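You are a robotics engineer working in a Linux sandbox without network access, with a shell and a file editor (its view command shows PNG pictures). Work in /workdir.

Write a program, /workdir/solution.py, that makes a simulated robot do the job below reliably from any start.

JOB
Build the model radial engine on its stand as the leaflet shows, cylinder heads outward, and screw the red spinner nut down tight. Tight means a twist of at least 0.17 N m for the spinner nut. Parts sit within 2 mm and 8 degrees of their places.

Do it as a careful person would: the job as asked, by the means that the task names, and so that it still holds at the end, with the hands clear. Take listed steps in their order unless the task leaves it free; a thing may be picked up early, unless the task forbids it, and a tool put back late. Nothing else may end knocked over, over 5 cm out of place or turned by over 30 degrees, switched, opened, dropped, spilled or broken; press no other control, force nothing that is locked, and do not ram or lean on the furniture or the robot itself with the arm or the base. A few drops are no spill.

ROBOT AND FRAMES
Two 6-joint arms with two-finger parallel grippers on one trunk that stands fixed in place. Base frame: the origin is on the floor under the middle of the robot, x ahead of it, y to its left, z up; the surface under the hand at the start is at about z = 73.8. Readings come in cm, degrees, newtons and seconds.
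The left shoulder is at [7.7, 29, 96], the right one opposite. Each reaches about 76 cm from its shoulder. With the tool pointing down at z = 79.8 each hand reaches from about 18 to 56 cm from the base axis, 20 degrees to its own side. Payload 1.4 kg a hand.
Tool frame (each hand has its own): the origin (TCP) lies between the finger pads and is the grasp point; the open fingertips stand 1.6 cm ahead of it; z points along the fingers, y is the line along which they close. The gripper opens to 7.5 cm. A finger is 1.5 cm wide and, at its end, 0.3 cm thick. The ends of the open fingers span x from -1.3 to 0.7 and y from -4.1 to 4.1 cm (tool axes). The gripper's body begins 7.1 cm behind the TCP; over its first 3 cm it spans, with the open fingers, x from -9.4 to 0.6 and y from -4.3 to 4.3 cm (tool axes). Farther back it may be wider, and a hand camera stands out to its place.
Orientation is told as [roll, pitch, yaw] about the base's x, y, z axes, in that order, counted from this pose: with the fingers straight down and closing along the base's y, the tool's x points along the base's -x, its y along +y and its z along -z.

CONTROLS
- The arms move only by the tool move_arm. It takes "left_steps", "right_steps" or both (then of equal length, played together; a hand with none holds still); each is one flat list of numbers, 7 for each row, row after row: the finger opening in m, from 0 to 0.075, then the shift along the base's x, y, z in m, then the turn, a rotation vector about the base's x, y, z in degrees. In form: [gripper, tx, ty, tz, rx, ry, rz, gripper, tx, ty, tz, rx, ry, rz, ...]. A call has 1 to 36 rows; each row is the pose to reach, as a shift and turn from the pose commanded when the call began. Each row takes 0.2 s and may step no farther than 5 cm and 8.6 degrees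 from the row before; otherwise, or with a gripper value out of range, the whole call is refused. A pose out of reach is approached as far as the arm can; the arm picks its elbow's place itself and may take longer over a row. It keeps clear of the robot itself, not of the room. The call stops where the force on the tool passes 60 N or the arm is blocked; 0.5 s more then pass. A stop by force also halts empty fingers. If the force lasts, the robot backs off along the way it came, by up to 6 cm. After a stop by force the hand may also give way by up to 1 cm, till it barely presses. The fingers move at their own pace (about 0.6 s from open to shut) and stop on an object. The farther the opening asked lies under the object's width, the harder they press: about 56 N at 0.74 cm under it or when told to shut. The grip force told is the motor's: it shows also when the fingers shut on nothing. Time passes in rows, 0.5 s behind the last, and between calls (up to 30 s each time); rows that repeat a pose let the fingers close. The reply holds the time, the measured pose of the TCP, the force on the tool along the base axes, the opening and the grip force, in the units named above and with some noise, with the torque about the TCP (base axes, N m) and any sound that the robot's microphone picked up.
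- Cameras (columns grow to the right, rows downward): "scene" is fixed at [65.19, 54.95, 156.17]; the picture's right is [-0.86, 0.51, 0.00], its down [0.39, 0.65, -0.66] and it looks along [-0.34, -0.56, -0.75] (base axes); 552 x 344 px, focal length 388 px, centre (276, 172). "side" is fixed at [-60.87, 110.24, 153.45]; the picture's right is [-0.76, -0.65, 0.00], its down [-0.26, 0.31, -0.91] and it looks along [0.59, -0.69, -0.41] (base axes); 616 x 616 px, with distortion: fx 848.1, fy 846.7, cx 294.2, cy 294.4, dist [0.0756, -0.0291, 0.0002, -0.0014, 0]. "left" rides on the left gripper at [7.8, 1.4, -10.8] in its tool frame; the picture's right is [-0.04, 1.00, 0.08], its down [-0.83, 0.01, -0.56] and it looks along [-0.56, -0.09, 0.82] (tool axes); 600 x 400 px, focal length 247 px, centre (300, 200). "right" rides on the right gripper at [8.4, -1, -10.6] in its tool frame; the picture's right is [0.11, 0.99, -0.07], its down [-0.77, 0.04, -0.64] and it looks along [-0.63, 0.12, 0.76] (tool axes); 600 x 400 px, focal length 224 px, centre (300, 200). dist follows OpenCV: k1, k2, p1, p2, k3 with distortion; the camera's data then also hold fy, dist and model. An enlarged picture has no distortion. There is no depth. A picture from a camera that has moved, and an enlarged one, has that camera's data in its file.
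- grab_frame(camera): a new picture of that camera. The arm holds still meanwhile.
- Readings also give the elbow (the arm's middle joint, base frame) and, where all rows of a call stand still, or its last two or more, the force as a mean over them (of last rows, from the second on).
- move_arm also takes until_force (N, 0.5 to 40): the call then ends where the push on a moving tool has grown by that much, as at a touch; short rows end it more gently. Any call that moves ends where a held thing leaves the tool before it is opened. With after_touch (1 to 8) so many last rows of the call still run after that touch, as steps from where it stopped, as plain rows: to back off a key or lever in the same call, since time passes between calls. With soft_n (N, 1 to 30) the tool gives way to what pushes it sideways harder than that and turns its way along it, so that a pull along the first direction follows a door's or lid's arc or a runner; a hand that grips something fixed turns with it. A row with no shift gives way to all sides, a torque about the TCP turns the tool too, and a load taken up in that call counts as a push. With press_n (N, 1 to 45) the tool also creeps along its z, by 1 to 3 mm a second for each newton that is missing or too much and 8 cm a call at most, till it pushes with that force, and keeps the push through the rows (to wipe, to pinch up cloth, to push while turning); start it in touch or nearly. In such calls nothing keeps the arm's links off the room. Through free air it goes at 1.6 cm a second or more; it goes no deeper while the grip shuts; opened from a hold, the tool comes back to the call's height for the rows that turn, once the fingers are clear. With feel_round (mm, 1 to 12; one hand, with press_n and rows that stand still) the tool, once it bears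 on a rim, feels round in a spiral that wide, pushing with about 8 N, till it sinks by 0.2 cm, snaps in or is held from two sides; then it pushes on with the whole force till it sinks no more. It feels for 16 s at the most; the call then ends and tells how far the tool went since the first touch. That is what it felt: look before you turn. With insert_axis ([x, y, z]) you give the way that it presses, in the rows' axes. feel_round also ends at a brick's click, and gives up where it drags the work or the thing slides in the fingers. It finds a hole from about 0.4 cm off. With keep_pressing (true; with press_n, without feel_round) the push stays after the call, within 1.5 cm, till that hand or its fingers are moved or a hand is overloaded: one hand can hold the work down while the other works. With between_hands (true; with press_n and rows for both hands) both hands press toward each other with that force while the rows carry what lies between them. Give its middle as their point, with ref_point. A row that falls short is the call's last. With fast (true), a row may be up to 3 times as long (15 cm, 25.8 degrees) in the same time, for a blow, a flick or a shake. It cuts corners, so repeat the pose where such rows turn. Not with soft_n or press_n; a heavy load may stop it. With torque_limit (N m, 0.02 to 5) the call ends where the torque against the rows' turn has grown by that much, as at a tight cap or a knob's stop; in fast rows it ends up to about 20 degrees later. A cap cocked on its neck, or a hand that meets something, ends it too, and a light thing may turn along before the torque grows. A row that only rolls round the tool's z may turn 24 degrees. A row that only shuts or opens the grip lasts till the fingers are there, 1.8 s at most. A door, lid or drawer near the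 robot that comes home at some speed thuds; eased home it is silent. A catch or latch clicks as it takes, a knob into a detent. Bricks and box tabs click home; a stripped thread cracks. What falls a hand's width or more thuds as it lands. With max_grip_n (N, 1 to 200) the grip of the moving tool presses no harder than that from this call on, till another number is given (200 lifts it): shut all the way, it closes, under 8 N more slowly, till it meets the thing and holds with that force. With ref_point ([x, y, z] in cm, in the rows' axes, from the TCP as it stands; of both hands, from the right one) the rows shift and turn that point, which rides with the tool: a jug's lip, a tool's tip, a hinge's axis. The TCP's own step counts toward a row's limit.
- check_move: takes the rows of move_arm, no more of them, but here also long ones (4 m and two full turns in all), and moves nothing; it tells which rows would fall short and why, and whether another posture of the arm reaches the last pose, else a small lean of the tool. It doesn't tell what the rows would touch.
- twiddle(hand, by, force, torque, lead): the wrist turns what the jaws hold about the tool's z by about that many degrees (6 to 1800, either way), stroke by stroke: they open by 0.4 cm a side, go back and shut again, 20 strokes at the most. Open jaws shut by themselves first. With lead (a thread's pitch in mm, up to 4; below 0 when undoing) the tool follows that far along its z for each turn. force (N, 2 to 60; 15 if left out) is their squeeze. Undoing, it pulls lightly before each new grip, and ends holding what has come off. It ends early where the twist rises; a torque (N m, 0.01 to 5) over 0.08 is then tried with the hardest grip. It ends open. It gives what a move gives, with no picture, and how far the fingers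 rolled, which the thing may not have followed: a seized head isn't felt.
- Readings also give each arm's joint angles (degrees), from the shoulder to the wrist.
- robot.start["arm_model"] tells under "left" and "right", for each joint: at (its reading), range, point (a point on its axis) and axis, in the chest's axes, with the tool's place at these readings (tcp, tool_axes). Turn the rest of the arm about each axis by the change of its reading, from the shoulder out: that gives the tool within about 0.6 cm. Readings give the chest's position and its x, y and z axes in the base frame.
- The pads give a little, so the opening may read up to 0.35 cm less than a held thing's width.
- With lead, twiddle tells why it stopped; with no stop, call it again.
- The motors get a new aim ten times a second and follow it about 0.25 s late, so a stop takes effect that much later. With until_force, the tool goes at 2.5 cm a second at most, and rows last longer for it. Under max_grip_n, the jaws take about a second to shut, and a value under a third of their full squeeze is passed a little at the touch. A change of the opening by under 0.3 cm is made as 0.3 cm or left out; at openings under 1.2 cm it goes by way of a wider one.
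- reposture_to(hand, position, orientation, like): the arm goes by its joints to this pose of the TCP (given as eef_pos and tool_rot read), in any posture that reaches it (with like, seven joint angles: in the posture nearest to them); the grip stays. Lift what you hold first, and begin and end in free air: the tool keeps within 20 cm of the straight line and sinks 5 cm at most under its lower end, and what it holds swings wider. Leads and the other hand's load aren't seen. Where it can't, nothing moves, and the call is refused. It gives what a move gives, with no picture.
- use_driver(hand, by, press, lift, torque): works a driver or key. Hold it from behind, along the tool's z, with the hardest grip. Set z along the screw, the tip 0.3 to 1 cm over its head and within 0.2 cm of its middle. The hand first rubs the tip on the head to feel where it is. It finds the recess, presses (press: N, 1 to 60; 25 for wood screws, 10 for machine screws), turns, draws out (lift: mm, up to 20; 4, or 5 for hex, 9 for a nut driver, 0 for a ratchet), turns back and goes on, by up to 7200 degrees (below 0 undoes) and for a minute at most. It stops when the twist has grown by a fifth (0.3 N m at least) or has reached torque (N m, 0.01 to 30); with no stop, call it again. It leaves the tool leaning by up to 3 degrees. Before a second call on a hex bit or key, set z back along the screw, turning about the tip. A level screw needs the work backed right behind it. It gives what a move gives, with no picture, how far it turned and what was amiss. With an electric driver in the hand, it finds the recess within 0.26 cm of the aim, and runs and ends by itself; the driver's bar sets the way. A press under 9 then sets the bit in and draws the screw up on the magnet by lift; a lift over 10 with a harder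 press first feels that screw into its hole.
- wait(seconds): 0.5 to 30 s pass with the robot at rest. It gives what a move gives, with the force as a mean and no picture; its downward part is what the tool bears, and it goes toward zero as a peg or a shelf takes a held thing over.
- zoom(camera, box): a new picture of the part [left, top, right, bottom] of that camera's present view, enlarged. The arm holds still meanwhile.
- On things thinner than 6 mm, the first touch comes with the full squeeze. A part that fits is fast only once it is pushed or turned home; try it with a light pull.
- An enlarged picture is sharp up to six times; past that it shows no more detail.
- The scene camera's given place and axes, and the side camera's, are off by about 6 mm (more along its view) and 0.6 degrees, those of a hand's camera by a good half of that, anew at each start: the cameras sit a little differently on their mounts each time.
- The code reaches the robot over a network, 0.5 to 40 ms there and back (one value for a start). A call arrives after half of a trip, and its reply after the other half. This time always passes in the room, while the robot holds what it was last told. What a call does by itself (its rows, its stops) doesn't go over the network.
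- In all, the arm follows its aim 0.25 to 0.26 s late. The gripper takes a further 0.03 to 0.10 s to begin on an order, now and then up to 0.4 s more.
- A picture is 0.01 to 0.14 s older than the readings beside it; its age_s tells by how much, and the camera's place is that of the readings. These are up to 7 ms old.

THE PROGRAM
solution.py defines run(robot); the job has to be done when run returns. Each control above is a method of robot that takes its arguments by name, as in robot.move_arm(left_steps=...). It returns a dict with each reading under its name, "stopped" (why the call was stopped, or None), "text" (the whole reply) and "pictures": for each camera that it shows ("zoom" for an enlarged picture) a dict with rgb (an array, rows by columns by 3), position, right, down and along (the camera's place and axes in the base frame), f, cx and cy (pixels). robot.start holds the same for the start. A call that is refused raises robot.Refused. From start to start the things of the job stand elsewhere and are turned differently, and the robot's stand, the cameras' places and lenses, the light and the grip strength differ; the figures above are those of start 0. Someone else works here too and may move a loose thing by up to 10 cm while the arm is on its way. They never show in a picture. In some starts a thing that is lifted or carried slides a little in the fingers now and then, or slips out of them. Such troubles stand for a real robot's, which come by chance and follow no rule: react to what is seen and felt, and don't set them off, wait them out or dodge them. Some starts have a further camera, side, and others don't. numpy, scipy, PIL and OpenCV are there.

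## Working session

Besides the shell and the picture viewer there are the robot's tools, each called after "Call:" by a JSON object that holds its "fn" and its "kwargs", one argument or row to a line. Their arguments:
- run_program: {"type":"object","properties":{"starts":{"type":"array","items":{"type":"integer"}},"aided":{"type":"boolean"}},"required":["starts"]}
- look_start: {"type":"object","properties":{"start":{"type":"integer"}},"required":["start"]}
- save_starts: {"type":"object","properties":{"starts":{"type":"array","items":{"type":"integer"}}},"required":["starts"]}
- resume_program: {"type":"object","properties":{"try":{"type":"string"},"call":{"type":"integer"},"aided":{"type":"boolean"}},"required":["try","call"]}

Start 0 reads:
t: 0.0
left_eef_pos: [30.33, 13.35, 98.04]
left_tool_rot: [-0.5, 0.4, -0.3]
left_wrist_force: [0.5, 0.2, -0.7]
left_torque: [-0.03, -0.02, 0.03]
left_finger_gap: 7.5
left_grip_force: 0.1
left_joint angles: [29.8, 13.2, 0.0, 89.8, 77.1, 89.3, 29.5]
left_elbow: [13.01, 26.0, 121.72]
right_eef_pos: [30.1, -14.29, 97.94]
right_tool_rot: [0.7, -0.3, 0.3]
right_wrist_force: [0.6, -0.9, -0.5]
right_torque: [0.04, -0.01, -0.01]
right_finger_gap: 7.5
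right_grip_force: 0.1
right_joint angles: [28.6, 11.1, 0.0, 92.4, 75.9, 89.5, 28.3]
right_elbow: [12.19, -26.6, 121.9]
chest position: [0.01, -0.01, 96.0]
chest axes: [[1.0, 0.0004, 0.0], [-0.0004, 1.0, 0.0], [0.0, 0.0, 1.0]]
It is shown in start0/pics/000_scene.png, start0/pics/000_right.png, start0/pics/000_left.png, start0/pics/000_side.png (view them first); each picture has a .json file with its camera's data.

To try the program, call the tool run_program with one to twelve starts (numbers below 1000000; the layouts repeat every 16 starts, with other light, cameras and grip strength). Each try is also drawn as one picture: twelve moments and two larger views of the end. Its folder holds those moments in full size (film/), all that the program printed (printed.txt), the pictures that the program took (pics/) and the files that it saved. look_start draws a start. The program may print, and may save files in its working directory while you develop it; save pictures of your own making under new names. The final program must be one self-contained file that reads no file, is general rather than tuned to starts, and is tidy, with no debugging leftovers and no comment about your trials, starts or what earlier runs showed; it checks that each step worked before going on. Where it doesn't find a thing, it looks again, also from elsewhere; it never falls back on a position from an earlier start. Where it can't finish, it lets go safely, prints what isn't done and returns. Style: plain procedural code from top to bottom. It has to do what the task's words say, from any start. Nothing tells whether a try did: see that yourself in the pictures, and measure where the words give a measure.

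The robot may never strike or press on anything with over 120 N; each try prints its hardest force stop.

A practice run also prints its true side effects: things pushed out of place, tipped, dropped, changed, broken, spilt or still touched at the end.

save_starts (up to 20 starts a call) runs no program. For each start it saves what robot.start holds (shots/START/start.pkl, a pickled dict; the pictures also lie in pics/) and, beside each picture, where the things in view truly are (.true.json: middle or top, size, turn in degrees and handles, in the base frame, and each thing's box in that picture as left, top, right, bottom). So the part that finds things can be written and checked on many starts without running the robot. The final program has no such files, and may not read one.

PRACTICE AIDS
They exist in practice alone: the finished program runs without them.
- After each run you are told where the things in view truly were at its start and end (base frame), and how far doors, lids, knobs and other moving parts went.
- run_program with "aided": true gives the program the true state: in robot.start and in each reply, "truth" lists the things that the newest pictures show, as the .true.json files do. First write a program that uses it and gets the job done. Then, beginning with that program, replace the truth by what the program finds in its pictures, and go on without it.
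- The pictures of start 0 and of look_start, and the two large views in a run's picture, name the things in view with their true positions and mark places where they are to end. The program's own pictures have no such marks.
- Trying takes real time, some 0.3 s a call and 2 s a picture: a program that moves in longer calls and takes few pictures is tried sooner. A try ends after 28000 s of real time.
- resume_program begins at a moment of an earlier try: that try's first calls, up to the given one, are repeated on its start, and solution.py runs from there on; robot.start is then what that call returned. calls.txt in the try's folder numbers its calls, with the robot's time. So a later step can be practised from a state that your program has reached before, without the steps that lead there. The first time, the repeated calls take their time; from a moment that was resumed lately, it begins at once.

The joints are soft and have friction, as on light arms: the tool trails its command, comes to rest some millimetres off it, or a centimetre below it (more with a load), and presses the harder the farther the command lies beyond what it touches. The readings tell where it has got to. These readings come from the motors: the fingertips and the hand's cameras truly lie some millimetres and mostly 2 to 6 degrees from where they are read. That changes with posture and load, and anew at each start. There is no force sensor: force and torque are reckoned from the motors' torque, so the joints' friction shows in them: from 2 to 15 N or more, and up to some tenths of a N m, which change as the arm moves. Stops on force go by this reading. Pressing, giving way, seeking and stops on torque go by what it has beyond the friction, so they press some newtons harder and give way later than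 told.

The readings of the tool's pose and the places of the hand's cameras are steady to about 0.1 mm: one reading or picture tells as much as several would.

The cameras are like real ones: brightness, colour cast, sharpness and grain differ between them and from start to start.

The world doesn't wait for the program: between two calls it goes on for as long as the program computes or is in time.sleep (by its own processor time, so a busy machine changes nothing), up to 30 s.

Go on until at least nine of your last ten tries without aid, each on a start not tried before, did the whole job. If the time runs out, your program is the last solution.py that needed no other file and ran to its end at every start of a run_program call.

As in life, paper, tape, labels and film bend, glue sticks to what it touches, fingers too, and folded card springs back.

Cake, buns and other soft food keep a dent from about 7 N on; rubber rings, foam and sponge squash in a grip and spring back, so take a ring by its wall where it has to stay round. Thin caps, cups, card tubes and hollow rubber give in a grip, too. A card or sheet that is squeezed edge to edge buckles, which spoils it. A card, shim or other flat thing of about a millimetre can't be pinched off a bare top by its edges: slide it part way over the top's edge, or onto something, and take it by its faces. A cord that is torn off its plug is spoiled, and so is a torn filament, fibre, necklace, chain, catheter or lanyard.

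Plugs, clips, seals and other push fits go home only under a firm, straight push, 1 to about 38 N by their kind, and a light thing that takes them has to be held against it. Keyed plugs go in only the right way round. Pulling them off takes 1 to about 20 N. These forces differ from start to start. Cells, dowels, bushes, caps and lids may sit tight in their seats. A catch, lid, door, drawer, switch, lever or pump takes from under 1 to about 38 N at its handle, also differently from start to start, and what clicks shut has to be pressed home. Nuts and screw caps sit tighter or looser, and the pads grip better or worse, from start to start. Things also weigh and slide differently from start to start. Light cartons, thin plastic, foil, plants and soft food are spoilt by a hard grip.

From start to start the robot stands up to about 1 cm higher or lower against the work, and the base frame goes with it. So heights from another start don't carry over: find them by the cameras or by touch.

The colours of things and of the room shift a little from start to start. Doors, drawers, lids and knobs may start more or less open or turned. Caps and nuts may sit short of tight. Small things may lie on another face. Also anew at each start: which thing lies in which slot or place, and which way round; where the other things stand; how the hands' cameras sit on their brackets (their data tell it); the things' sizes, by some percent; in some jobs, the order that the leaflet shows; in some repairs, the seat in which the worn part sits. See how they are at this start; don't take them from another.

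```bash
cd /workdir; ls -laR . | head -50; cat start0/pics/*.json; nproc; free -g; python3 -c "import cv2,scipy,numpy,sys;print(cv2.__version__,scipy.__version__,numpy.__version__,sys.version)"
```

```text
.:
total 16
drwxr-xr-x  4 agent agent 4096 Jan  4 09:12 .
drwxr-xr-x 22 root  root  4096 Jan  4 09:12 ..
drwxr-xr-x  2 agent agent 4096 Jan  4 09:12 pics
drwxr-xr-x  3 agent agent 4096 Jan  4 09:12 start0

./pics:
total 8
drwxr-xr-x 2 agent agent 4096 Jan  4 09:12 .
drwxr-xr-x 4 agent agent 4096 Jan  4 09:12 ..

./start0:
total 12
drwxr-xr-x 3 agent agent 4096 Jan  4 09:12 .
drwxr-xr-x 4 agent agent 4096 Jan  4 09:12 ..
drwxr-xr-x 2 agent agent 4096 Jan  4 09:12 pics

./start0/pics:
total 1584
drwxr-xr-x 2 agent agent   4096 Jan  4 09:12 .
drwxr-xr-x 3 agent agent   4096 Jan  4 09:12 ..
-rw-r--r-- 1 agent agent    196 Jan  1  1970 000_left.json
-rw-r--r-- 1 agent agent 351652 Jan  1  1970 000_left.png
-rw-r--r-- 1 agent agent    194 Jan  1  1970 000_right.json
-rw-r--r-- 1 agent agent 330022 Jan  1  1970 000_right.png
-rw-r--r-- 1 agent agent    194 Jan  1  1970 000_scene.json
-rw-r--r-- 1 agent agent 355853 Jan  1  1970 000_scene.png
-rw-r--r-- 1 agent agent    277 Jan  1  1970 000_side.json
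-rw-r--r-- 1 agent agent 553667 Jan  1  1970 000_side.png
{"position": [22.57, 14.81, 108.76], "right": [0.0435, 0.9953, -0.0875], "down": [0.832, 0.0125, 0.5546], "along": [0.5531, -0.0969, -0.8275], "f": 247.4, "cx": 300.0, "cy": 200.0, "age_s": 0.033}{"position": [21.6, -15.55, 108.35], "right": [-0.118, 0.9899, 0.0784], "down": [0.7623, 0.0397, 0.6461], "along": [0.6364, 0.136, -0.7593], "f": 223.8, "cx": 300.0, "cy": 200.0, "age_s": 0.046}{"position": [65.19, 54.95, 156.17], "right": [-0.859, 0.512, 0.0], "down": [0.3857, 0.6471, -0.6576], "along": [-0.3367, -0.5649, -0.7534], "f": 388.5, "cx": 276.0, "cy": 172.0, "age_s": 0.129}{"position": [-60.87, 110.24, 153.45], "right": [-0.7602, -0.6497, 0.0], "down": [-0.2641, 0.309, -0.9137], "along": [0.5936, -0.6946, -0.4065], "f": 848.1, "cx": 294.2, "cy": 294.4, "fy": 846.7, "dist": [0.0756, -0.0291, 0.0002, -0.0014, 0], "model": "radial", "age_s": 0.087}2
               total        used        free      shared  buff/cache   available
Mem:               3           0           3           0           0           3
Swap:              0           0           0
4.12.0 1.16.1 2.3.5 3.13.15 (main, Aug  5 2026, 12:25:43) [GCC 15.3.0]
```

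View /workdir/start0/pics/000_scene.png

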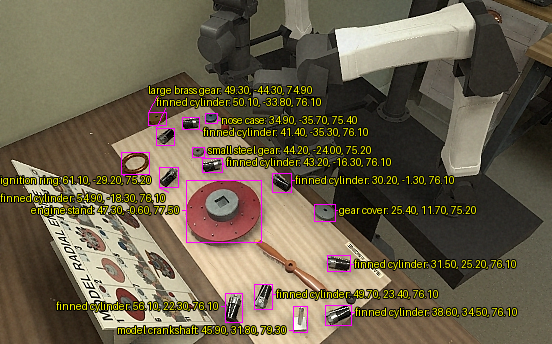

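View /workdir/start0/pics/000_right.png

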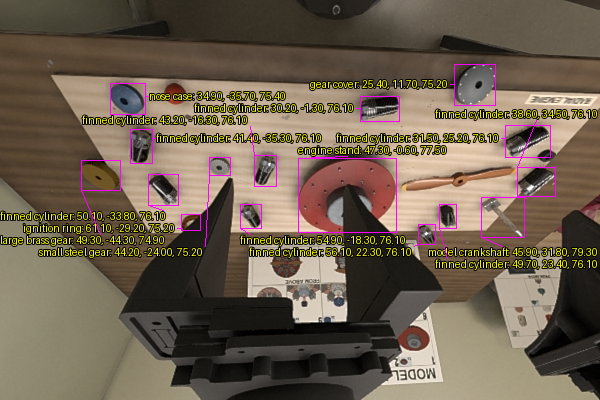

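View /workdir/start0/pics/000_left.png

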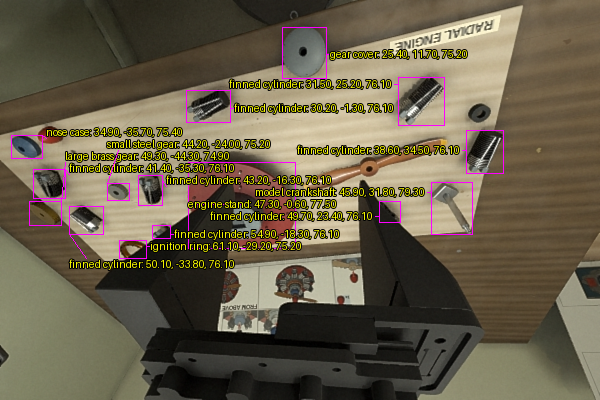

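View /workdir/start0/pics/000_side.png

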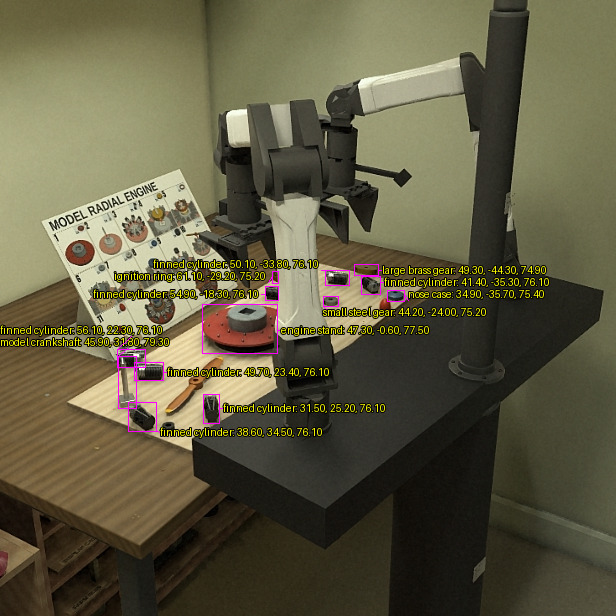

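Call:
{"fn": "save_starts", "kwargs": {
  "starts": [0,1,2,3,4,5,6,7,8,9,10,11,12,13,14,15]
}}

```text
shots/0: start.pkl, pics/000_scene.true.json, pics/000_right.true.json, pics/000_left.true.json, pics/000_side.true.json
shots/1: start.pkl, pics/000_scene.true.json, pics/000_right.true.json, pics/000_left.true.json, pics/000_side.true.json
shots/2: start.pkl, pics/000_scene.true.json, pics/000_right.true.json, pics/000_left.true.json, pics/000_side.true.json
shots/3: start.pkl, pics/000_scene.true.json, pics/000_right.true.json, pics/000_left.true.json, pics/000_side.true.json
shots/4: start.pkl, pics/000_scene.true.json, pics/000_right.true.json, pics/000_left.true.json, pics/000_side.true.json
shots/5: start.pkl, pics/000_scene.true.json, pics/000_right.true.json, pics/000_left.true.json, pics/000_side.true.json
shots/6: start.pkl, pics/000_scene.true.json, pics/000_right.true.json, pics/000_left.true.json, pics/000_side.true.json
shots/7: start.pkl, pics/000_scene.true.json, pics/000_right.true.json, pics/000_left.true.json, pics/000_side.true.json
shots/8: start.pkl, pics/000_scene.true.json, pics/000_right.true.json, pics/000_left.true.json, pics/000_side.true.json
shots/9: start.pkl, pics/000_scene.true.json, pics/000_right.true.json, pics/000_left.true.json, pics/000_side.true.json
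shots/10: start.pkl, pics/000_scene.true.json, pics/000_right.true.json, pics/000_left.true.json, pics/000_side.true.json
shots/11: start.pkl, pics/000_scene.true.json, pics/000_right.true.json, pics/000_left.true.json, pics/000_side.true.json
shots/12: start.pkl, pics/000_scene.true.json, pics/000_right.true.json, pics/000_left.true.json, pics/000_side.true.json
shots/13: start.pkl, pics/000_scene.true.json, pics/000_right.true.json, pics/000_left.true.json, pics/000_side.true.json
shots/14: start.pkl, pics/000_scene.true.json, pics/000_right.true.json, pics/000_left.true.json, pics/000_side.true.json
shots/15: start.pkl, pics/000_scene.true.json, pics/000_right.true.json, pics/000_left.true.json, pics/000_side.true.json
```

```bash
cd /workdir; ls -R shots | head -40; cat shots/0/pics/*scene.true.json; python3 -c "
import pickle
d=pickle.load(open('shots/0/start.pkl','rb'))
for k,v in d.items():
    if k!='pictures': print(k, repr(v)[:3000])
for k,v in d['pictures'].items(): print(k, {a:(b if a!='rgb' else b.shape) for a,b in v.items()})
"
```

```text
shots:
0
1
10
11
12
13
14
15
2
3
4
5
6
7
8
9

shots/0:
pics
start.pkl

shots/0/pics:
000_left.json
000_left.png
000_left.true.json
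000_right.json
000_right.png
000_right.true.json
000_scene.json
000_scene.png
000_scene.true.json
000_side.json
000_side.png
000_side.true.json

shots/1:
pics
start.pkl

{"time_s": 0.0, "things": [{"name": "engine stand", "centre": [47.3, -0.6, 77.5], "size": [18.3, 18.3, 5.7], "yaw": -83.0, "tilt": 0, "foot_top_z": [74.7, 80.3], "box": [186, 180, 261, 242]}, {"name": "model crankshaft", "centre": [45.9, 31.8, 79.3], "size": [2.6, 2.6, 9.2], "yaw": -119.0, "tilt": 0, "foot_top_z": [74.7, 83.9], "box": [293, 306, 307, 332]}, {"name": "finned cylinder", "centre": [41.4, -35.3, 76.1], "size": [5.1, 2.6, 2.8], "yaw": 159.0, "tilt": 0, "foot_top_z": [74.7, 77.5], "box": [182, 117, 199, 129]}, {"name": "finned cylinder", "centre": [54.9, -18.3, 76.1], "size": [5.1, 2.6, 2.8], "yaw": -152.0, "tilt": 0, "foot_top_z": [74.7, 77.5], "box": [159, 167, 178, 187]}, {"name": "finned cylinder", "centre": [43.2, -16.3, 76.1], "size": [5.1, 2.6, 2.8], "yaw": 165.0, "tilt": 0, "foot_top_z": [74.7, 77.5], "box": [202, 158, 222, 172]}, {"name": "finned cylinder", "centre": [31.5, 25.2, 76.1], "size": [5.1, 2.6, 2.8], "yaw": -41.0, "tilt": 0, "foot_top_z": [74.7, 77.5], "box": [327, 255, 350, 271]}, {"name": "finned cylinder", "centre": [30.2, -1.3, 76.1], "size": [5.1, 2.6, 2.8], "yaw": -71.0, "tilt": 0, "foot_top_z": [74.7, 77.5], "box": [272, 173, 291, 192]}, {"name": "finned cylinder", "centre": [49.7, 23.4, 76.1], "size": [5.1, 2.6, 2.8], "yaw": 39.0, "tilt": 0, "foot_top_z": [74.7, 77.5], "box": [254, 284, 272, 309]}, {"name": "finned cylinder", "centre": [38.6, 34.5, 76.1], "size": [5.1, 2.6, 2.8], "yaw": -8.0, "tilt": 0, "foot_top_z": [74.7, 77.5], "box": [325, 305, 351, 325]}, {"name": "finned cylinder", "centre": [50.1, -33.8, 76.1], "size": [5.1, 2.6, 2.8], "yaw": 26.0, "tilt": 0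, "foot_top_z": [74.7, 77.5], "box": [156, 128, 174, 145]}, {"name": "finned cylinder", "centre": [56.1, 22.3, 76.1], "size": [5.1, 2.6, 2.8], "yaw": -132.0, "tilt": 0, "foot_top_z": [74.7, 77.5], "box": [225, 293, 242, 322]}, {"name": "ignition ring", "centre": [61.1, -29.2, 75.2], "size": [7.5, 7.5, 1.0], "yaw": 143.0, "tilt": 0, "foot_top_z": [74.7, 75.7], "box": [121, 152, 149, 174]}, {"name": "large brass gear", "centre": [49.3, -44.3, 74.9], "size": [5.3, 5.3, 1.2], "yaw": 165.0, "tilt": 12, "foot_top_z": [73.6, 76.2], "box": [148, 112, 166, 125]}, {"name": "gear cover", "centre": [25.4, 11.7, 75.2], "size": [5.1, 5.1, 1.3], "yaw": 156.0, "tilt": 17, "foot_top_z": [73.5, 76.8], "box": [314, 204, 335, 221]}, {"name": "small steel gear", "centre": [44.2, -24.0, 75.2], "size": [3.0, 3.0, 1.0], "yaw": 95.0, "tilt": 0, "foot_top_z": [74.7, 75.7], "box": [192, 147, 204, 157]}, {"name": "nose case", "centre": [34.9, -35.7, 75.4], "size": [3.8, 3.8, 1.3], "yaw": 102.0, "tilt": 0, "foot_top_z": [74.7, 76.0], "box": [205, 113, 217, 123]}]}stopped None
text 't: 0.0\nleft_eef_pos: [30.33, 13.35, 98.04]\nleft_tool_rot: [-0.5, 0.4, -0.3]\nleft_wrist_force: [0.5, 0.2, -0.7]\nleft_torque: [-0.03, -0.02, 0.03]\nleft_finger_gap: 7.5\nleft_grip_force: 0.1\nleft_joint angles: [29.8, 13.2, 0.0, 89.8, 77.1, 89.3, 29.5]\nleft_elbow: [13.01, 26.0, 121.72]\nright_eef_pos: [30.1, -14.29, 97.94]\nright_tool_rot: [0.7, -0.3, 0.3]\nright_wrist_force: [0.6, -0.9, -0.5]\nright_torque: [0.04, -0.01, -0.01]\nright_finger_gap: 7.5\nright_grip_force: 0.1\nright_joint angles: [28.6, 11.1, 0.0, 92.4, 75.9, 89.5, 28.3]\nright_elbow: [12.19, -26.6, 121.9]\nchest position: [0.01, -0.01, 96.0]\nchest axes: [[1.0, 0.0004, 0.0], [-0.0004, 1.0, 0.0], [0.0, 0.0, 1.0]]'
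t 0.0
left_eef_pos [30.33, 13.35, 98.04]
left_tool_rot [-0.5, 0.4, -0.3]
left_wrist_force [0.5, 0.2, -0.7]
left_torque [-0.03, -0.02, 0.03]
left_finger_gap 7.5
left_grip_force 0.1
left_joint angles [29.8, 13.2, 0.0, 89.8, 77.1, 89.3, 29.5]
left_elbow [13.01, 26.0, 121.72]
right_eef_pos [30.1, -14.29, 97.94]
right_tool_rot [0.7, -0.3, 0.3]
right_wrist_force [0.6, -0.9, -0.5]
right_torque [0.04, -0.01, -0.01]
right_finger_gap 7.5
right_grip_force 0.1
right_joint angles [28.6, 11.1, 0.0, 92.4, 75.9, 89.5, 28.3]
right_elbow [12.19, -26.6, 121.9]
chest position [0.01, -0.01, 96.0]
chest axes [[1.0, 0.0004, 0.0], [-0.0004, 1.0, 0.0], [0.0, 0.0, 1.0]]
arm_model {'left': {'at': [29.81, 13.23, 0.0, 89.81, 77.05, 89.34, 29.49], 'range': [[-148.0, 173.0], [-88.0, 118.0], [0.0, 0.0], [2.0, 175.0], [-88.0, 88.0], [2.0, 178.0], [-118.0, 118.0]], 'point': [[6.0, 30.0, -4.09], [7.73, 29.0, 0.0], [7.73, 29.0, 0.0], [12.98, 26.0, 25.7], [34.86, 13.46, 26.02], [38.28, 11.5, 18.61], [34.83, 13.44, 15.09]], 'axis': [[0.0, 0.0, -1.0], [0.4972, 0.8677, 0.0], [0.0, 0.0, 0.0], [0.4972, 0.8677, 0.0], [0.4972, 0.8677, 0.0], [0.8677, -0.4972, -0.0016], [0.0071, 0.0093, 0.9999]], 'slides': [False, False, False, False, False, False, False], 'tcp': [30.33, 13.34, 2.02], 'tool_axes': [[-1.0, 0.0057, 0.0071], [0.0056, 0.9999, -0.0093], [-0.0071, -0.0093, -0.9999]]}, 'right': {'at': [28.63, 11.13, 0.0, 92.4, 75.91, 89.51, 28.32], 'range': [[-148.0, 173.0], [-88.0, 118.0], [0.0, 0.0], [2.0, 175.0], [-88.0, 88.0], [2.0, 178.0], [-118.0, 118.0]], 'point': [[6.0, -30.0, -4.09], [7.75, -29.04, 0.0], [7.75, -29.04, 0.0], [12.23, -26.6, 25.9], [34.37, -14.51, 26.01], [37.9, -12.59, 18.64], [34.45, -14.44, 15.08]], 'axis': [[0.0, 0.0, 1.0], [-0.4792, 0.8777, 0.0], [0.0, 0.0, 0.0], [-0.4792, 0.8777, 0.0], [-0.4792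, 0.8777, 0.0], [-0.8777, -0.4791, -0.0098], [0.0044, 0.0122, -0.9999]], 'slides': [False, False, False, False, False, False, False], 'tcp': [30.11, -14.3, 1.96], 'tool_axes': [[-1.0, -0.0055, -0.0045], [-0.0056, 0.9999, 0.0122], [0.0044, 0.0122, -0.9999]]}}
scene {'position': array([ 65.19,  54.95, 156.17]), 'right': array([-0.859,  0.512,  0.   ]), 'down': array([ 0.3857,  0.6471, -0.6576]), 'along': array([-0.3367, -0.5649, -0.7534]), 'f': 388.5, 'cx': 276.0, 'cy': 172.0, 'age_s': 0.129, 'rgb': (344, 552, 3)}
right {'position': array([ 21.6 , -15.55, 108.35]), 'right': array([-0.118 ,  0.9899,  0.0784]), 'down': array([0.7623, 0.0397, 0.6461]), 'along': array([ 0.6364,  0.136 , -0.7593]), 'f': 223.8, 'cx': 300.0, 'cy': 200.0, 'age_s': 0.046, 'rgb': (400, 600, 3)}
left {'position': array([ 22.57,  14.81, 108.76]), 'right': array([ 0.0435,  0.9953, -0.0875]), 'down': array([0.832 , 0.0125, 0.5546]), 'along': array([ 0.5531, -0.0969, -0.8275]), 'f': 247.4, 'cx': 300.0, 'cy': 200.0, 'age_s': 0.033, 'rgb': (400, 600, 3)}
side {'position': array([-60.87, 110.24, 153.45]), 'right': array([-0.7602, -0.6497,  0.    ]), 'down': array([-0.2641,  0.309 , -0.9137]), 'along': array([ 0.5936, -0.6946, -0.4065]), 'f': 848.1, 'cx': 294.2, 'cy': 294.4, 'fy': 846.7, 'dist': array([ 0.0756, -0.0291,  0.0002, -0.0014,  0.    ]), 'model': 'radial', 'age_s': 0.087, 'rgb': (616, 616, 3)}
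```

```bash
cd /workdir; cat > solution.py <<'E'
import numpy as np, pickle
def run(robot):
    print(robot.start.get('truth'))
    out=[]
    for cam,box in [('side',[30,160,230,360]),('side',[40,165,140,265]),('side',[110,165,210,265]),('side',[50,250,150,350]),('side',[120,230,220,330]),('side',[190,280,290,380]),('side',[100,340,230,440]),('scene',[170,165,280,255]),('scene',[110,100,240,190]),('scene',[210,230,380,344])]:
        r=robot.zoom(camera=cam,box=box)
        print(r['text'][-300:], {k:(v if k!='rgb' else v.shape) for k,v in r['pictures']['zoom'].items()})
E
```

```text
(no output)
```

Call:
{"fn": "run_program", "kwargs": {
  "starts": [0],
  "aided": true
}}

```text
start 0: the program ran to its end; ended at 0 s after 10 calls; force stops 0; side effects: none; picture: runs/002_start0/film.png
truly, at the start (base frame, cm): engine stand middle [47.3, -0.6, 77.5], turned -83.0 degrees; model crankshaft middle [45.9, 31.8, 79.3], turned -119.0 degrees; finned cylinder middle [41.4, -35.3, 76.1], turned 159.0 degrees; finned cylinder middle [54.9, -18.3, 76.1], turned -152.0 degrees; finned cylinder middle [43.2, -16.3, 76.1], turned 165.0 degrees; finned cylinder middle [31.5, 25.2, 76.1], turned -41.0 degrees; finned cylinder middle [30.2, -1.3, 76.1], turned -71.0 degrees; finned cylinder middle [49.7, 23.4, 76.1], turned 39.0 degrees; finned cylinder middle [38.6, 34.5, 76.1], turned -8.0 degrees; finned cylinder middle [50.1, -33.8, 76.1], turned 26.0 degrees; finned cylinder middle [56.1, 22.3, 76.1], turned -132.0 degrees; ignition ring middle [61.1, -29.2, 75.2], turned 143.0 degrees; large brass gear middle [49.3, -44.3, 74.9], turned 165.0 degrees; gear cover middle [25.4, 11.7, 75.2], turned 156.0 degrees; small steel gear middle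 [44.2, -24.0, 75.2], turned 95.0 degrees; nose case middle [34.9, -35.7, 75.4], turned 102.0 degrees
truly, at the end (base frame, cm): engine stand middle [47.3, -0.6, 77.5], turned -83.0 degrees; model crankshaft middle [45.9, 31.8, 79.3], turned -119.0 degrees; finned cylinder middle [41.4, -35.3, 76.1], turned 159.0 degrees; finned cylinder middle [54.9, -18.3, 76.1], turned -152.0 degrees; finned cylinder middle [43.2, -16.3, 76.1], turned 165.0 degrees; finned cylinder middle [31.5, 25.2, 76.1], turned -41.0 degrees; finned cylinder middle [30.2, -1.3, 76.1], turned -71.0 degrees; finned cylinder middle [49.7, 23.4, 76.1], turned 39.0 degrees; finned cylinder middle [38.6, 34.5, 76.1], turned -8.0 degrees; finned cylinder middle [50.1, -33.8, 76.1], turned 26.0 degrees; finned cylinder middle [56.1, 22.3, 76.1], turned -132.0 degrees; ignition ring middle [61.1, -29.2, 75.2], turned 143.0 degrees; large brass gear middle [49.3, -44.3, 74.9], turned 165.0 degrees; gear cover middle [25.4, 11.7, 75.2], turned 156.0 degrees; small steel gear middle [44.2, -24.0, 75.2], turned 95.0 degrees; nose case middle [34.9, -35.7, 75.4], turned 102.0 degrees
0.4065]), 'f': 5238.1, 'cx': 1560.6, 'cy': 796.6, 'age_s': 0.07, 'rgb': (616, 616, 3)}
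6.17 times; it has an f, cx and cy of its own {'position': array([-60.87, 110.24, 153.45]), 'right': array([-0.7602, -0.6497,  0.    ]), 'down': array([-0.2641,  0.309 , -0.9137]), 'along': array([ 0.5936, -0.6946, -0.4065]), 'f': 5229.3, 'cx': 1132.1, 'cy': 796.9, 'age_s': 0.09, 'rgb': (616, 616, 3)}
6.17 times; it has an f, cx and cy of its own {'position': array([-60.87, 110.24, 153.45]), 'right': array([-0.7602, -0.6497,  0.    ]), 'down': array([-0.2641,  0.309 , -0.9137]), 'along': array([ 0.5936, -0.6946, -0.4065]), 'f': 5229.3, 'cx': 1498.4, 'cy': 273.7, 'age_s': 0.1, 'rgb': (616, 616, 3)}
6.16 times; it has an f, cx and cy of its own {'position': array([-60.87, 110.24, 153.45]), 'right': array([-0.7602, -0.6497,  0.    ]), 'down': array([-0.2641,  0.309 , -0.9137]), 'along': array([ 0.5936, -0.6946, -0.4065]), 'f': 5220.6, 'cx': 1070.0, 'cy': 396.7, 'age_s': 0.11, 'rgb': (616, 616, 3)}
6.15 times; it has an f, cx and cy of its own {'position': array([-60.87, 110.24, 153.45]), 'right': array([-0.7602, -0.6497,  0.    ]), 'down': array([-0.2641,  0.309 , -0.9137]), 'along': array([ 0.5936, -0.6946, -0.4065]), 'f': 5216.2, 'cx': 640.6, 'cy': 88.9, 'age_s': 0.13, 'rgb': (616, 616, 3)}
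4.77 times; it has an f, cx and cy of its own {'position': array([-60.87, 110.24, 153.45]), 'right': array([-0.7602, -0.6497,  0.    ]), 'down': array([-0.2641,  0.309 , -0.9137]), 'along': array([ 0.5936, -0.6946, -0.4065]), 'f': 4042.1, 'cx': 920.7, 'cy': -147.0, 'age_s': 0.074, 'rgb': (616, 616, 3)}
3.82 times; it has an f, cx and cy of its own {'position': array([ 65.19,  54.95, 156.17]), 'right': array([-0.859,  0.512,  0.   ]), 'down': array([ 0.3857,  0.6471, -0.6576]), 'along': array([-0.3367, -0.5649, -0.7534]), 'f': 1485.0, 'cx': 470.9, 'cy': 26.8, 'age_s': 0.069, 'rgb': (344, 552, 3)}
3.82 times; it has an f, cx and cy of its own {'position': array([ 65.19,  54.95, 156.17]), 'right': array([-0.859,  0.512,  0.   ]), 'down': array([ 0.3857,  0.6471, -0.6576]), 'along': array([-0.3367, -0.5649, -0.7534]), 'f': 1485.0, 'cx': 662.0, 'cy': 275.2, 'age_s': 0.079, 'rgb': (344, 552, 3)}
3.02 times; it has an f, cx and cy of its own {'position': array([ 65.19,  54.95, 156.17]), 'right': array([-0.859,  0.512,  0.   ]), 'down': array([ 0.3857,  0.6471, -0.6576]), 'along': array([-0.3367, -0.5649, -0.7534]), 'f': 1172.4, 'cx': 218.7, 'cy': -175.0, 'age_s': 0.079, 'rgb': (344, 552, 3)}
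```

```bash
cd /workdir; ls -R runs/002_start0; cat runs/002_start0/printed.txt | head -c 5000; cat runs/002_start0/calls.txt
```

```text
runs/002_start0:
calls.txt
film
film.png
pics
printed.txt
solution.py

runs/002_start0/film:
00_0s.png
01_0s.png
02_0s.png
03_0s.png
04_0s.png
05_0s.png
06_0s.png
07_0s.png
08_0s.png
09_0s.png
10_0s.png
11_0s.png

runs/002_start0/pics:
000_left.json
000_left.png
000_right.json
000_right.png
000_scene.json
000_scene.png
000_side.json
000_side.png
001_zoom.json
001_zoom.png
002_zoom.json
002_zoom.png
003_zoom.json
003_zoom.png
004_zoom.json
004_zoom.png
005_zoom.json
005_zoom.png
006_zoom.json
006_zoom.png
007_zoom.json
007_zoom.png
008_zoom.json
008_zoom.png
009_zoom.json
009_zoom.png
010_zoom.json
010_zoom.png
[{'name': 'engine stand', 'centre': [47.3, -0.6, 77.5], 'size': [18.3, 18.3, 5.7], 'yaw': -83.0, 'tilt': 0, 'foot_top_z': [74.7, 80.3]}, {'name': 'model crankshaft', 'centre': [45.9, 31.8, 79.3], 'size': [2.6, 2.6, 9.2], 'yaw': -119.0, 'tilt': 0, 'foot_top_z': [74.7, 83.9]}, {'name': 'finned cylinder', 'centre': [41.4, -35.3, 76.1], 'size': [5.1, 2.6, 2.8], 'yaw': 159.0, 'tilt': 0, 'foot_top_z': [74.7, 77.5]}, {'name': 'finned cylinder', 'centre': [54.9, -18.3, 76.1], 'size': [5.1, 2.6, 2.8], 'yaw': -152.0, 'tilt': 0, 'foot_top_z': [74.7, 77.5]}, {'name': 'finned cylinder', 'centre': [43.2, -16.3, 76.1], 'size': [5.1, 2.6, 2.8], 'yaw': 165.0, 'tilt': 0, 'foot_top_z': [74.7, 77.5]}, {'name': 'finned cylinder', 'centre': [31.5, 25.2, 76.1], 'size': [5.1, 2.6, 2.8], 'yaw': -41.0, 'tilt': 0, 'foot_top_z': [74.7, 77.5]}, {'name': 'finned cylinder', 'centre': [30.2, -1.3, 76.1], 'size': [5.1, 2.6, 2.8], 'yaw': -71.0, 'tilt': 0, 'foot_top_z': [74.7, 77.5]}, {'name': 'finned cylinder', 'centre': [49.7, 23.4, 76.1], 'size': [5.1, 2.6, 2.8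], 'yaw': 39.0, 'tilt': 0, 'foot_top_z': [74.7, 77.5]}, {'name': 'finned cylinder', 'centre': [38.6, 34.5, 76.1], 'size': [5.1, 2.6, 2.8], 'yaw': -8.0, 'tilt': 0, 'foot_top_z': [74.7, 77.5]}, {'name': 'finned cylinder', 'centre': [50.1, -33.8, 76.1], 'size': [5.1, 2.6, 2.8], 'yaw': 26.0, 'tilt': 0, 'foot_top_z': [74.7, 77.5]}, {'name': 'finned cylinder', 'centre': [56.1, 22.3, 76.1], 'size': [5.1, 2.6, 2.8], 'yaw': -132.0, 'tilt': 0, 'foot_top_z': [74.7, 77.5]}, {'name': 'ignition ring', 'centre': [61.1, -29.2, 75.2], 'size': [7.5, 7.5, 1.0], 'yaw': 143.0, 'tilt': 0, 'foot_top_z': [74.7, 75.7]}, {'name': 'large brass gear', 'centre': [49.3, -44.3, 74.9], 'size': [5.3, 5.3, 1.2], 'yaw': 165.0, 'tilt': 12, 'foot_top_z': [73.6, 76.2]}, {'name': 'gear cover', 'centre': [25.4, 11.7, 75.2], 'size': [5.1, 5.1, 1.3], 'yaw': 156.0, 'tilt': 17, 'foot_top_z': [73.5, 76.8]}, {'name': 'small steel gear', 'centre': [44.2, -24.0, 75.2], 'size': [3.0, 3.0, 1.0], 'yaw': 95.0, 'tilt': 0, 'foot_top_z': [74.7, 75.7]}, {'name': 'nose case', 'centre': [34.9, -35.7, 75.4], 'size': [3.8, 3.8, 1.3], 'yaw': 102.0, 'tilt': 0, 'foot_top_z': [74.7, 76.0]}]
3.08 times; it has an f, cx and cy of its own {'position': array([-60.87, 110.24, 153.45]), 'right': array([-0.7602, -0.6497,  0.    ]), 'down': array([-0.2641,  0.309 , -0.9137]), 'along': array([ 0.5936, -0.6946, -0.4065]), 'f': 2613.6, 'cx': 810.2, 'cy': 413.7, 'age_s': 0.127, 'rgb': (616, 616, 3)}
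6.18 times; it has an f, cx and cy of its own {'position': array([-60.87, 110.24, 153.45]), 'right': array([-0.7602, -0.6497,  0.    ]), 'down': array([-0.2641,  0.309 , -0.9137]), 'along': array([ 0.5936, -0.6946, -0.4065]), 'f': 5238.1, 'cx': 1560.6, 'cy': 796.6, 'age_s': 0.07, 'rgb': (616, 616, 3)}
6.17 times; it has an f, cx and cy of its own {'position': array([-60.87, 110.24, 153.45]), 'right': array([-0.7602, -0.6497,  0.    ]), 'down': array([-0.2641,  0.309 , -0.9137]), 'along': array([ 0.5936, -0.6946, -0.4065]), 'f': 5229.3, 'cx': 1132.1, 'cy': 796.9, 'age_s': 0.09, 'rgb': (616, 616, 3)}
6.17 times; it has an f, cx and cy of its own {'position': array([-60.87, 110.24, 153.45]), 'right': array([-0.7602, -0.6497,  0.    ]), 'down': array([-0.2641,  0.309 , -0.9137]), 'along': array([ 0.5936, -0.6946, -0.4065]), 'f': 5229.3, 'cx': 1498.4, 'cy': 273.7, 'age_s': 0.1, 'rgb': (616, 616, 3)}
6.16 times; it has an f, cx and cy of its own {'position': array([-60.87, 110.24, 153.45]), 'right': array([-0.7602, -0.6497,  0.    ]), 'down': array([-0.2641,  0.309 , -0.9137]), 'along': array([ 0.5936, -0.6946, -0.4065]), 'f': 5220.6, 'cx': 1070.0, 'cy': 396.7, 'age_s': 0.11, 'rgb': (616, 616, 3)}
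6.15 times; it has an f, cx and cy of its own {'position': array([-60.87, 110.24, 153.45]), 'right': array([-0.7602, -0.6497,  0.    ]), 'down': array([-0.2641,  0.309 , -0.9137]), 'along': array([ 0.5936, -0.6946, -0.4065]), 'f': 5216.2, 'cx': 640.6, 'cy': 88.9, 'age_s': 0.13, 'rgb': (616, 616, 3)}
4.77 times; it has an f, cx and cy of its own {'position': array([-60.87, 110.24, 153.45]), 'right': array([-0.7602, -0.6497,  0.    ]), 'down': array([-0.2641,  0.309 , -0.9137]), 'along': array([ 0.5936, -0.6946, -0.4065]), 'f': 4042.1, 'cx': 920.7, 'cy': -147.0, 'age_s': 0.074, 'rgb': (616, 616, 3)}
3.82 times; it has an f, cx and cy of its own {'position': array([ 65.19,  54.95, 156.17]), 'right': array([-0.859,  0.512,  0.   ]), 'down': array([ 0.3857,  0.6471, -0.6576]), 'along': array([-0.3367, -0.5649, -0.7534]), 'f': 1485.0, 'cx': 470.9, 'cy': 26.8, 'age_s': 0.069, 'rgb': (344, 552, 3)}
3.82 times; it has an f, cx and cy of its own {'position': array([ 65.19,  54.95, 156.17]), 'right': array([-0.859,  0.512,  0.   ]), 'down': array([ 0.3857,  0.6471, -0.6576]), 'along': array([-0.3367, -0.5649, -0.7534]), 'f': 1485.0, 'cx': 662.0, 'cy': 275.2, 'age_s': 0.079, 'rgb': (344, 552, 3)}
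3.02 times; it has an f, cx and cy of its own {'position': array([ 65.19,  54.95, 156.17]),1 0.0 s zoom
2 0.1 s zoom
3 0.1 s zoom
4 0.1 s zoom
5 0.1 s zoom
6 0.1 s zoom
7 0.1 s zoom
8 0.1 s zoom
9 0.1 s zoom
10 0.1 s zoom
```

View /workdir/runs/002_start0/film.png

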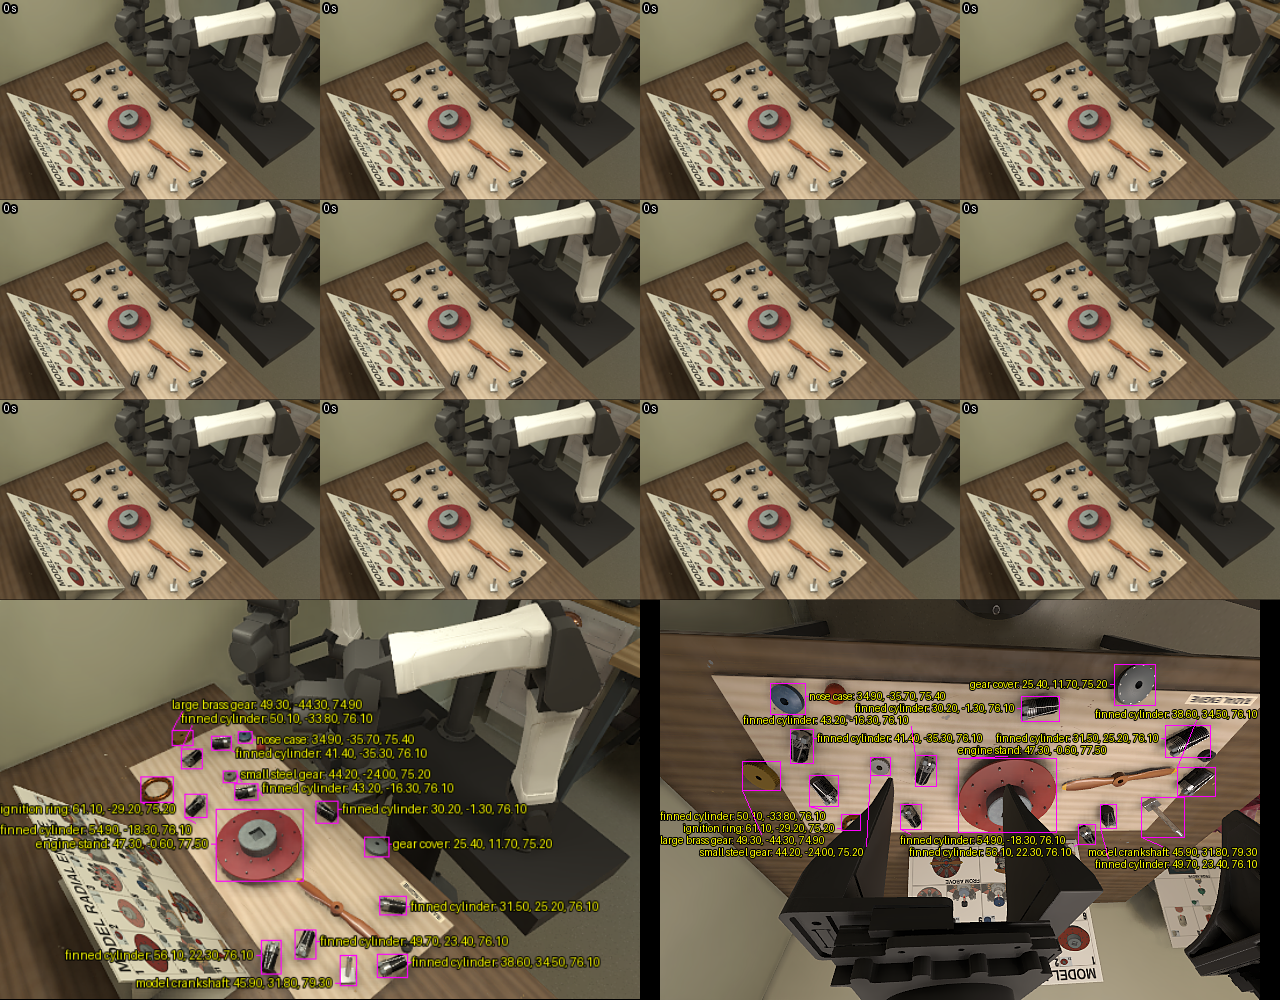

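View /workdir/runs/002_start0/pics/001_zoom.png

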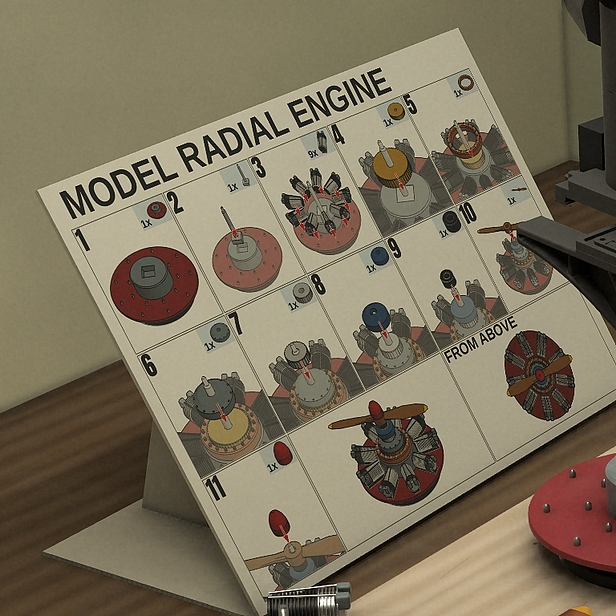

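View /workdir/runs/002_start0/pics/006_zoom.png

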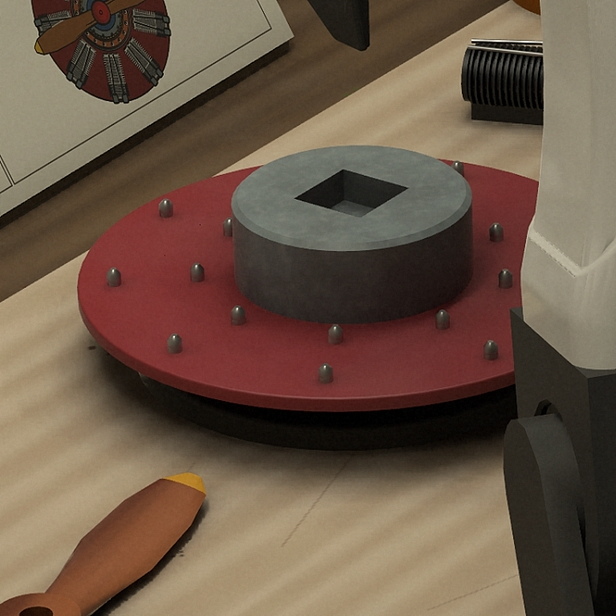

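View /workdir/runs/002_start0/pics/007_zoom.png

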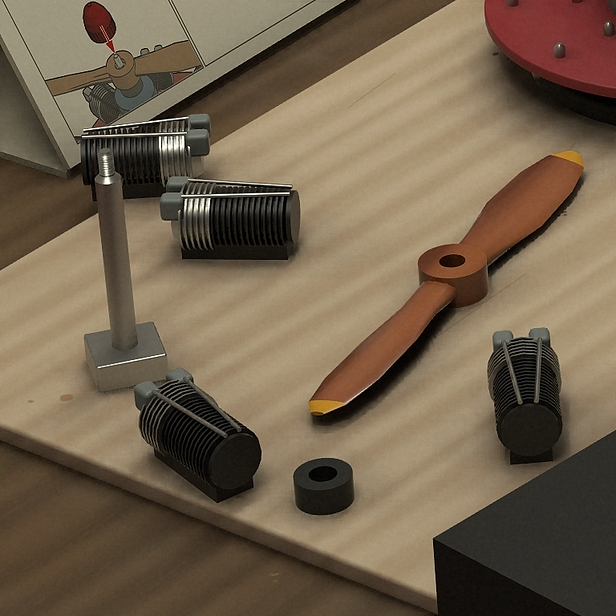

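```bash
cd /workdir; mkdir -p tmp; cat > tmp/m.py <<'E'
import cv2,numpy as np,json,glob
ims=[cv2.imread(f'shots/{i}/pics/000_scene.png') for i in range(16)]
print([im.shape for im in ims])
ims=[cv2.resize(im,(480,300)) for im in ims]
cv2.imwrite('tmp/m.png',np.vstack([np.hstack(ims[i*4:i*4+4]) for i in range(4)]))
for i in range(16):
    T={}
    for f in glob.glob(f'shots/{i}/pics/*.true.json'):
        for t in json.load(open(f))['things']: T[(t['name'],tuple(t['centre']))]=t
    s=''
    seen=set()
    for t in T.values():
        n=t['name']
        if n in seen and t['tilt']==0: continue
        seen.add(n)
        s+=f" {n.split()[-1][:5]}{t['size']}"+(f"T{t['tilt']}" if t['tilt'] else '')
    st=[t for t in T.values() if t['name']=='engine stand'][0]
    c=np.array([t['centre'] for t in T.values()])
    print(i,len(T),st['centre'],st['foot_top_z'],c.min(0),c.max(0),s.replace(', ',','))
E
python3 tmp/m.py
```

```text
[(344, 552, 3), (344, 552, 3), (344, 552, 3), (344, 552, 3), (344, 552, 3), (344, 552, 3), (344, 552, 3), (344, 552, 3), (344, 552, 3), (344, 552, 3), (344, 552, 3), (344, 552, 3), (344, 552, 3), (344, 552, 3), (344, 552, 3), (344, 552, 3)]
0 16 [47.3, -0.6, 77.5] [74.7, 80.3] [ 25.4 -44.3  74.9] [61.1 34.5 79.3]  stand[18.3,18.3,5.7] crank[2.6,2.6,9.2] cylin[5.1,2.6,2.8] ring[7.5,7.5,1.0] gear[5.3,5.3,1.2]T12 cover[5.1,5.1,1.3]T17 gear[3.0,3.0,1.0] case[3.8,3.8,1.3]
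1 16 [41.8, -10.1, 78.3] [75.1, 81.5] [ 24.  -45.2  75.6] [53.9 23.  80.3]  stand[20.6,20.6,6.4] crank[3.0,3.0,10.4] cylin[5.7,3.0,3.2] cylin[5.7,3.0,3.2]T12 ring[8.5,8.5,1.1] gear[6.0,6.0,1.4] cover[5.7,5.7,1.5]T12 gear[3.4,3.4,1.2] case[4.2,4.2,1.5]
2 16 [42.1, -8.2, 77.6] [74.6, 80.6] [ 21.3 -46.   75.1] [56.3 28.1 79.5]  stand[19.4,19.4,6.0] crank[2.8,2.8,9.8] cylin[5.4,2.8,3.0] ring[8.0,8.0,1.0] gear[5.6,5.6,1.3] cover[5.4,5.4,1.4] gear[3.2,3.2,1.1] case[4.0,4.0,1.4]
3 16 [46.5, -21.2, 78.4] [75.3, 81.5] [ 23.1 -52.3  75.9] [61.2 18.3 80.4]  stand[19.9,19.9,6.1] crank[2.9,2.9,10.0] cylin[5.5,2.9,3.1] cylin[5.5,2.9,3.1]T17 ring[8.2,8.2,1.1] gear[5.8,5.8,1.3] cover[5.5,5.5,1.4] gear[3.3,3.3,1.1] case[4.1,4.1,1.4]
4 16 [44.9, 2.7, 77.0] [74.0, 80.0] [ 21.6 -38.   73.7] [52.9 33.3 78.9]  stand[19.2,19.2,5.9] crank[2.8,2.8,9.7] cylin[5.3,2.8,3.0] ring[7.9,7.9,1.0] gear[5.6,5.6,1.3] cover[5.3,5.3,1.4]T12 gear[3.2,3.2,1.1] case[3.9,3.9,1.4]
5 16 [56.4, -10.2, 77.0] [73.9, 80.1] [ 34.8 -48.   73.8] [67.5 27.3 78.9]  stand[19.9,19.9,6.1] crank[2.9,2.9,10.0] cylin[5.5,2.9,3.1] cylin[5.5,2.9,3.1]T16 ring[8.2,8.2,1.1] gear[5.8,5.8,1.3] cover[5.5,5.5,1.4] gear[3.3,3.3,1.1] case[4.1,4.1,1.4]
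6 16 [56.4, -0.1, 77.9] [74.8, 81.1] [ 34.5 -38.5  75.2] [65.  31.3 79.9]  stand[20.4,20.4,6.3] crank[2.9,2.9,10.3] cylin[5.7,2.9,3.2] cylin[5.7,2.9,3.2]T16 ring[8.4,8.4,1.1] gear[5.9,5.9,1.4] cover[5.7,5.7,1.5]T11 gear[3.4,3.4,1.2] case[4.2,4.2,1.5]
7 16 [40.9, -5.0, 77.8] [74.7, 80.8] [ 23.1 -38.8  75.2] [54.6 26.7 79.7]  stand[19.7,19.7,6.1] crank[2.8,2.8,10.0] cylin[5.5,2.8,3.0] ring[8.1,8.1,1.1] gear[5.7,5.7,1.3] cover[5.5,5.5,1.4]T14 gear[3.3,3.3,1.1] case[4.1,4.1,1.4]
8 16 [47.2, -5.2, 77.0] [73.9, 80.0] [ 25.7 -37.3  74.5] [62.6 37.1 78.9]  stand[19.6,19.6,6.1] crank[2.8,2.8,9.9] cylin[5.5,2.8,3.0] ring[8.1,8.1,1.1] gear[5.7,5.7,1.3] cover[5.5,5.5,1.4] gear[3.2,3.2,1.1] case[4.0,4.0,1.4]
9 16 [51.4, -20.6, 77.0] [74.1, 79.9] [ 31.9 -56.9  74.5] [64.6 17.4 78.8]  stand[18.7,18.7,5.8] crank[2.7,2.7,9.4] cylin[5.2,2.7,2.9] cylin[5.2,2.7,2.9]T15 ring[7.7,7.7,1.0]T11 gear[5.4,5.4,1.3] cover[5.2,5.2,1.3] gear[3.1,3.1,1.1] case[3.9,3.9,1.3]
10 16 [48.7, -2.1, 78.0] [75.0, 81.1] [ 31.5 -41.3  74.7] [63.4 32.3 80. ]  stand[19.4,19.4,6.0] crank[2.8,2.8,9.8] cylin[5.4,2.8,3.0] cylin[5.4,2.8,3.0]T105 ring[8.0,8.0,1.0] gear[5.6,5.6,1.3] cover[5.4,5.4,1.4] gear[3.2,3.2,1.1] case[4.0,4.0,1.4]
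11 16 [56.6, 2.4, 77.2] [74.3, 80.1] [ 38.8 -34.6  74.8] [64.6 39.  79. ]  stand[18.6,18.6,5.8] crank[2.7,2.7,9.4] cylin[5.2,2.7,2.9] ring[7.7,7.7,1.0] gear[5.4,5.4,1.2] cover[5.2,5.2,1.3] gear[3.1,3.1,1.1] case[3.8,3.8,1.3]
12 16 [47.1, 0.8, 78.9] [75.8, 81.9] [ 30.6 -38.7  75.5] [58.2 33.6 80.8]  stand[19.6,19.6,6.1] crank[2.8,2.8,9.9] cylin[5.5,2.8,3.0] cylin[5.5,2.8,3.0]T15 cylin[5.5,2.8,3.0]T15 ring[8.1,8.1,1.1] gear[5.7,5.7,1.3] cover[5.5,5.5,1.4] gear[3.2,3.2,1.1] case[4.0,4.0,1.4]
13 16 [49.1, -10.7, 78.3] [75.2, 81.5] [ 26.  -50.7  75.7] [53.1 25.1 80.3]  stand[20.3,20.3,6.3] crank[2.9,2.9,10.3] cylin[5.7,2.9,3.1] ring[8.4,8.4,1.1] gear[5.9,5.9,1.4] cover[5.7,5.7,1.5] gear[3.4,3.4,1.2] case[4.2,4.2,1.5]
14 16 [39.4, -3.7, 78.3] [75.5, 81.1] [ 19.5 -45.6  76. ] [49.5 29.5 80.1]  stand[18.1,18.1,5.6] crank[2.6,2.6,9.1] cylin[5.0,2.6,2.8] cylin[5.0,2.6,2.8]T17 ring[7.5,7.5,1.0] gear[5.3,5.3,1.2] cover[5.0,5.0,1.3] gear[3.0,3.0,1.0] case[3.7,3.7,1.3]
15 16 [52.5, 1.8, 77.4] [74.5, 80.3] [ 36.4 -39.5  74.9] [66.5 42.3 79.2]  stand[18.7,18.7,5.8] crank[2.7,2.7,9.4] cylin[5.2,2.7,2.9] cylin[5.2,2.7,2.9]T75 ring[7.7,7.7,1.0] gear[5.4,5.4,1.3] cover[5.2,5.2,1.3] gear[3.1,3.1,1.1] case[3.8,3.8,1.3]
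```

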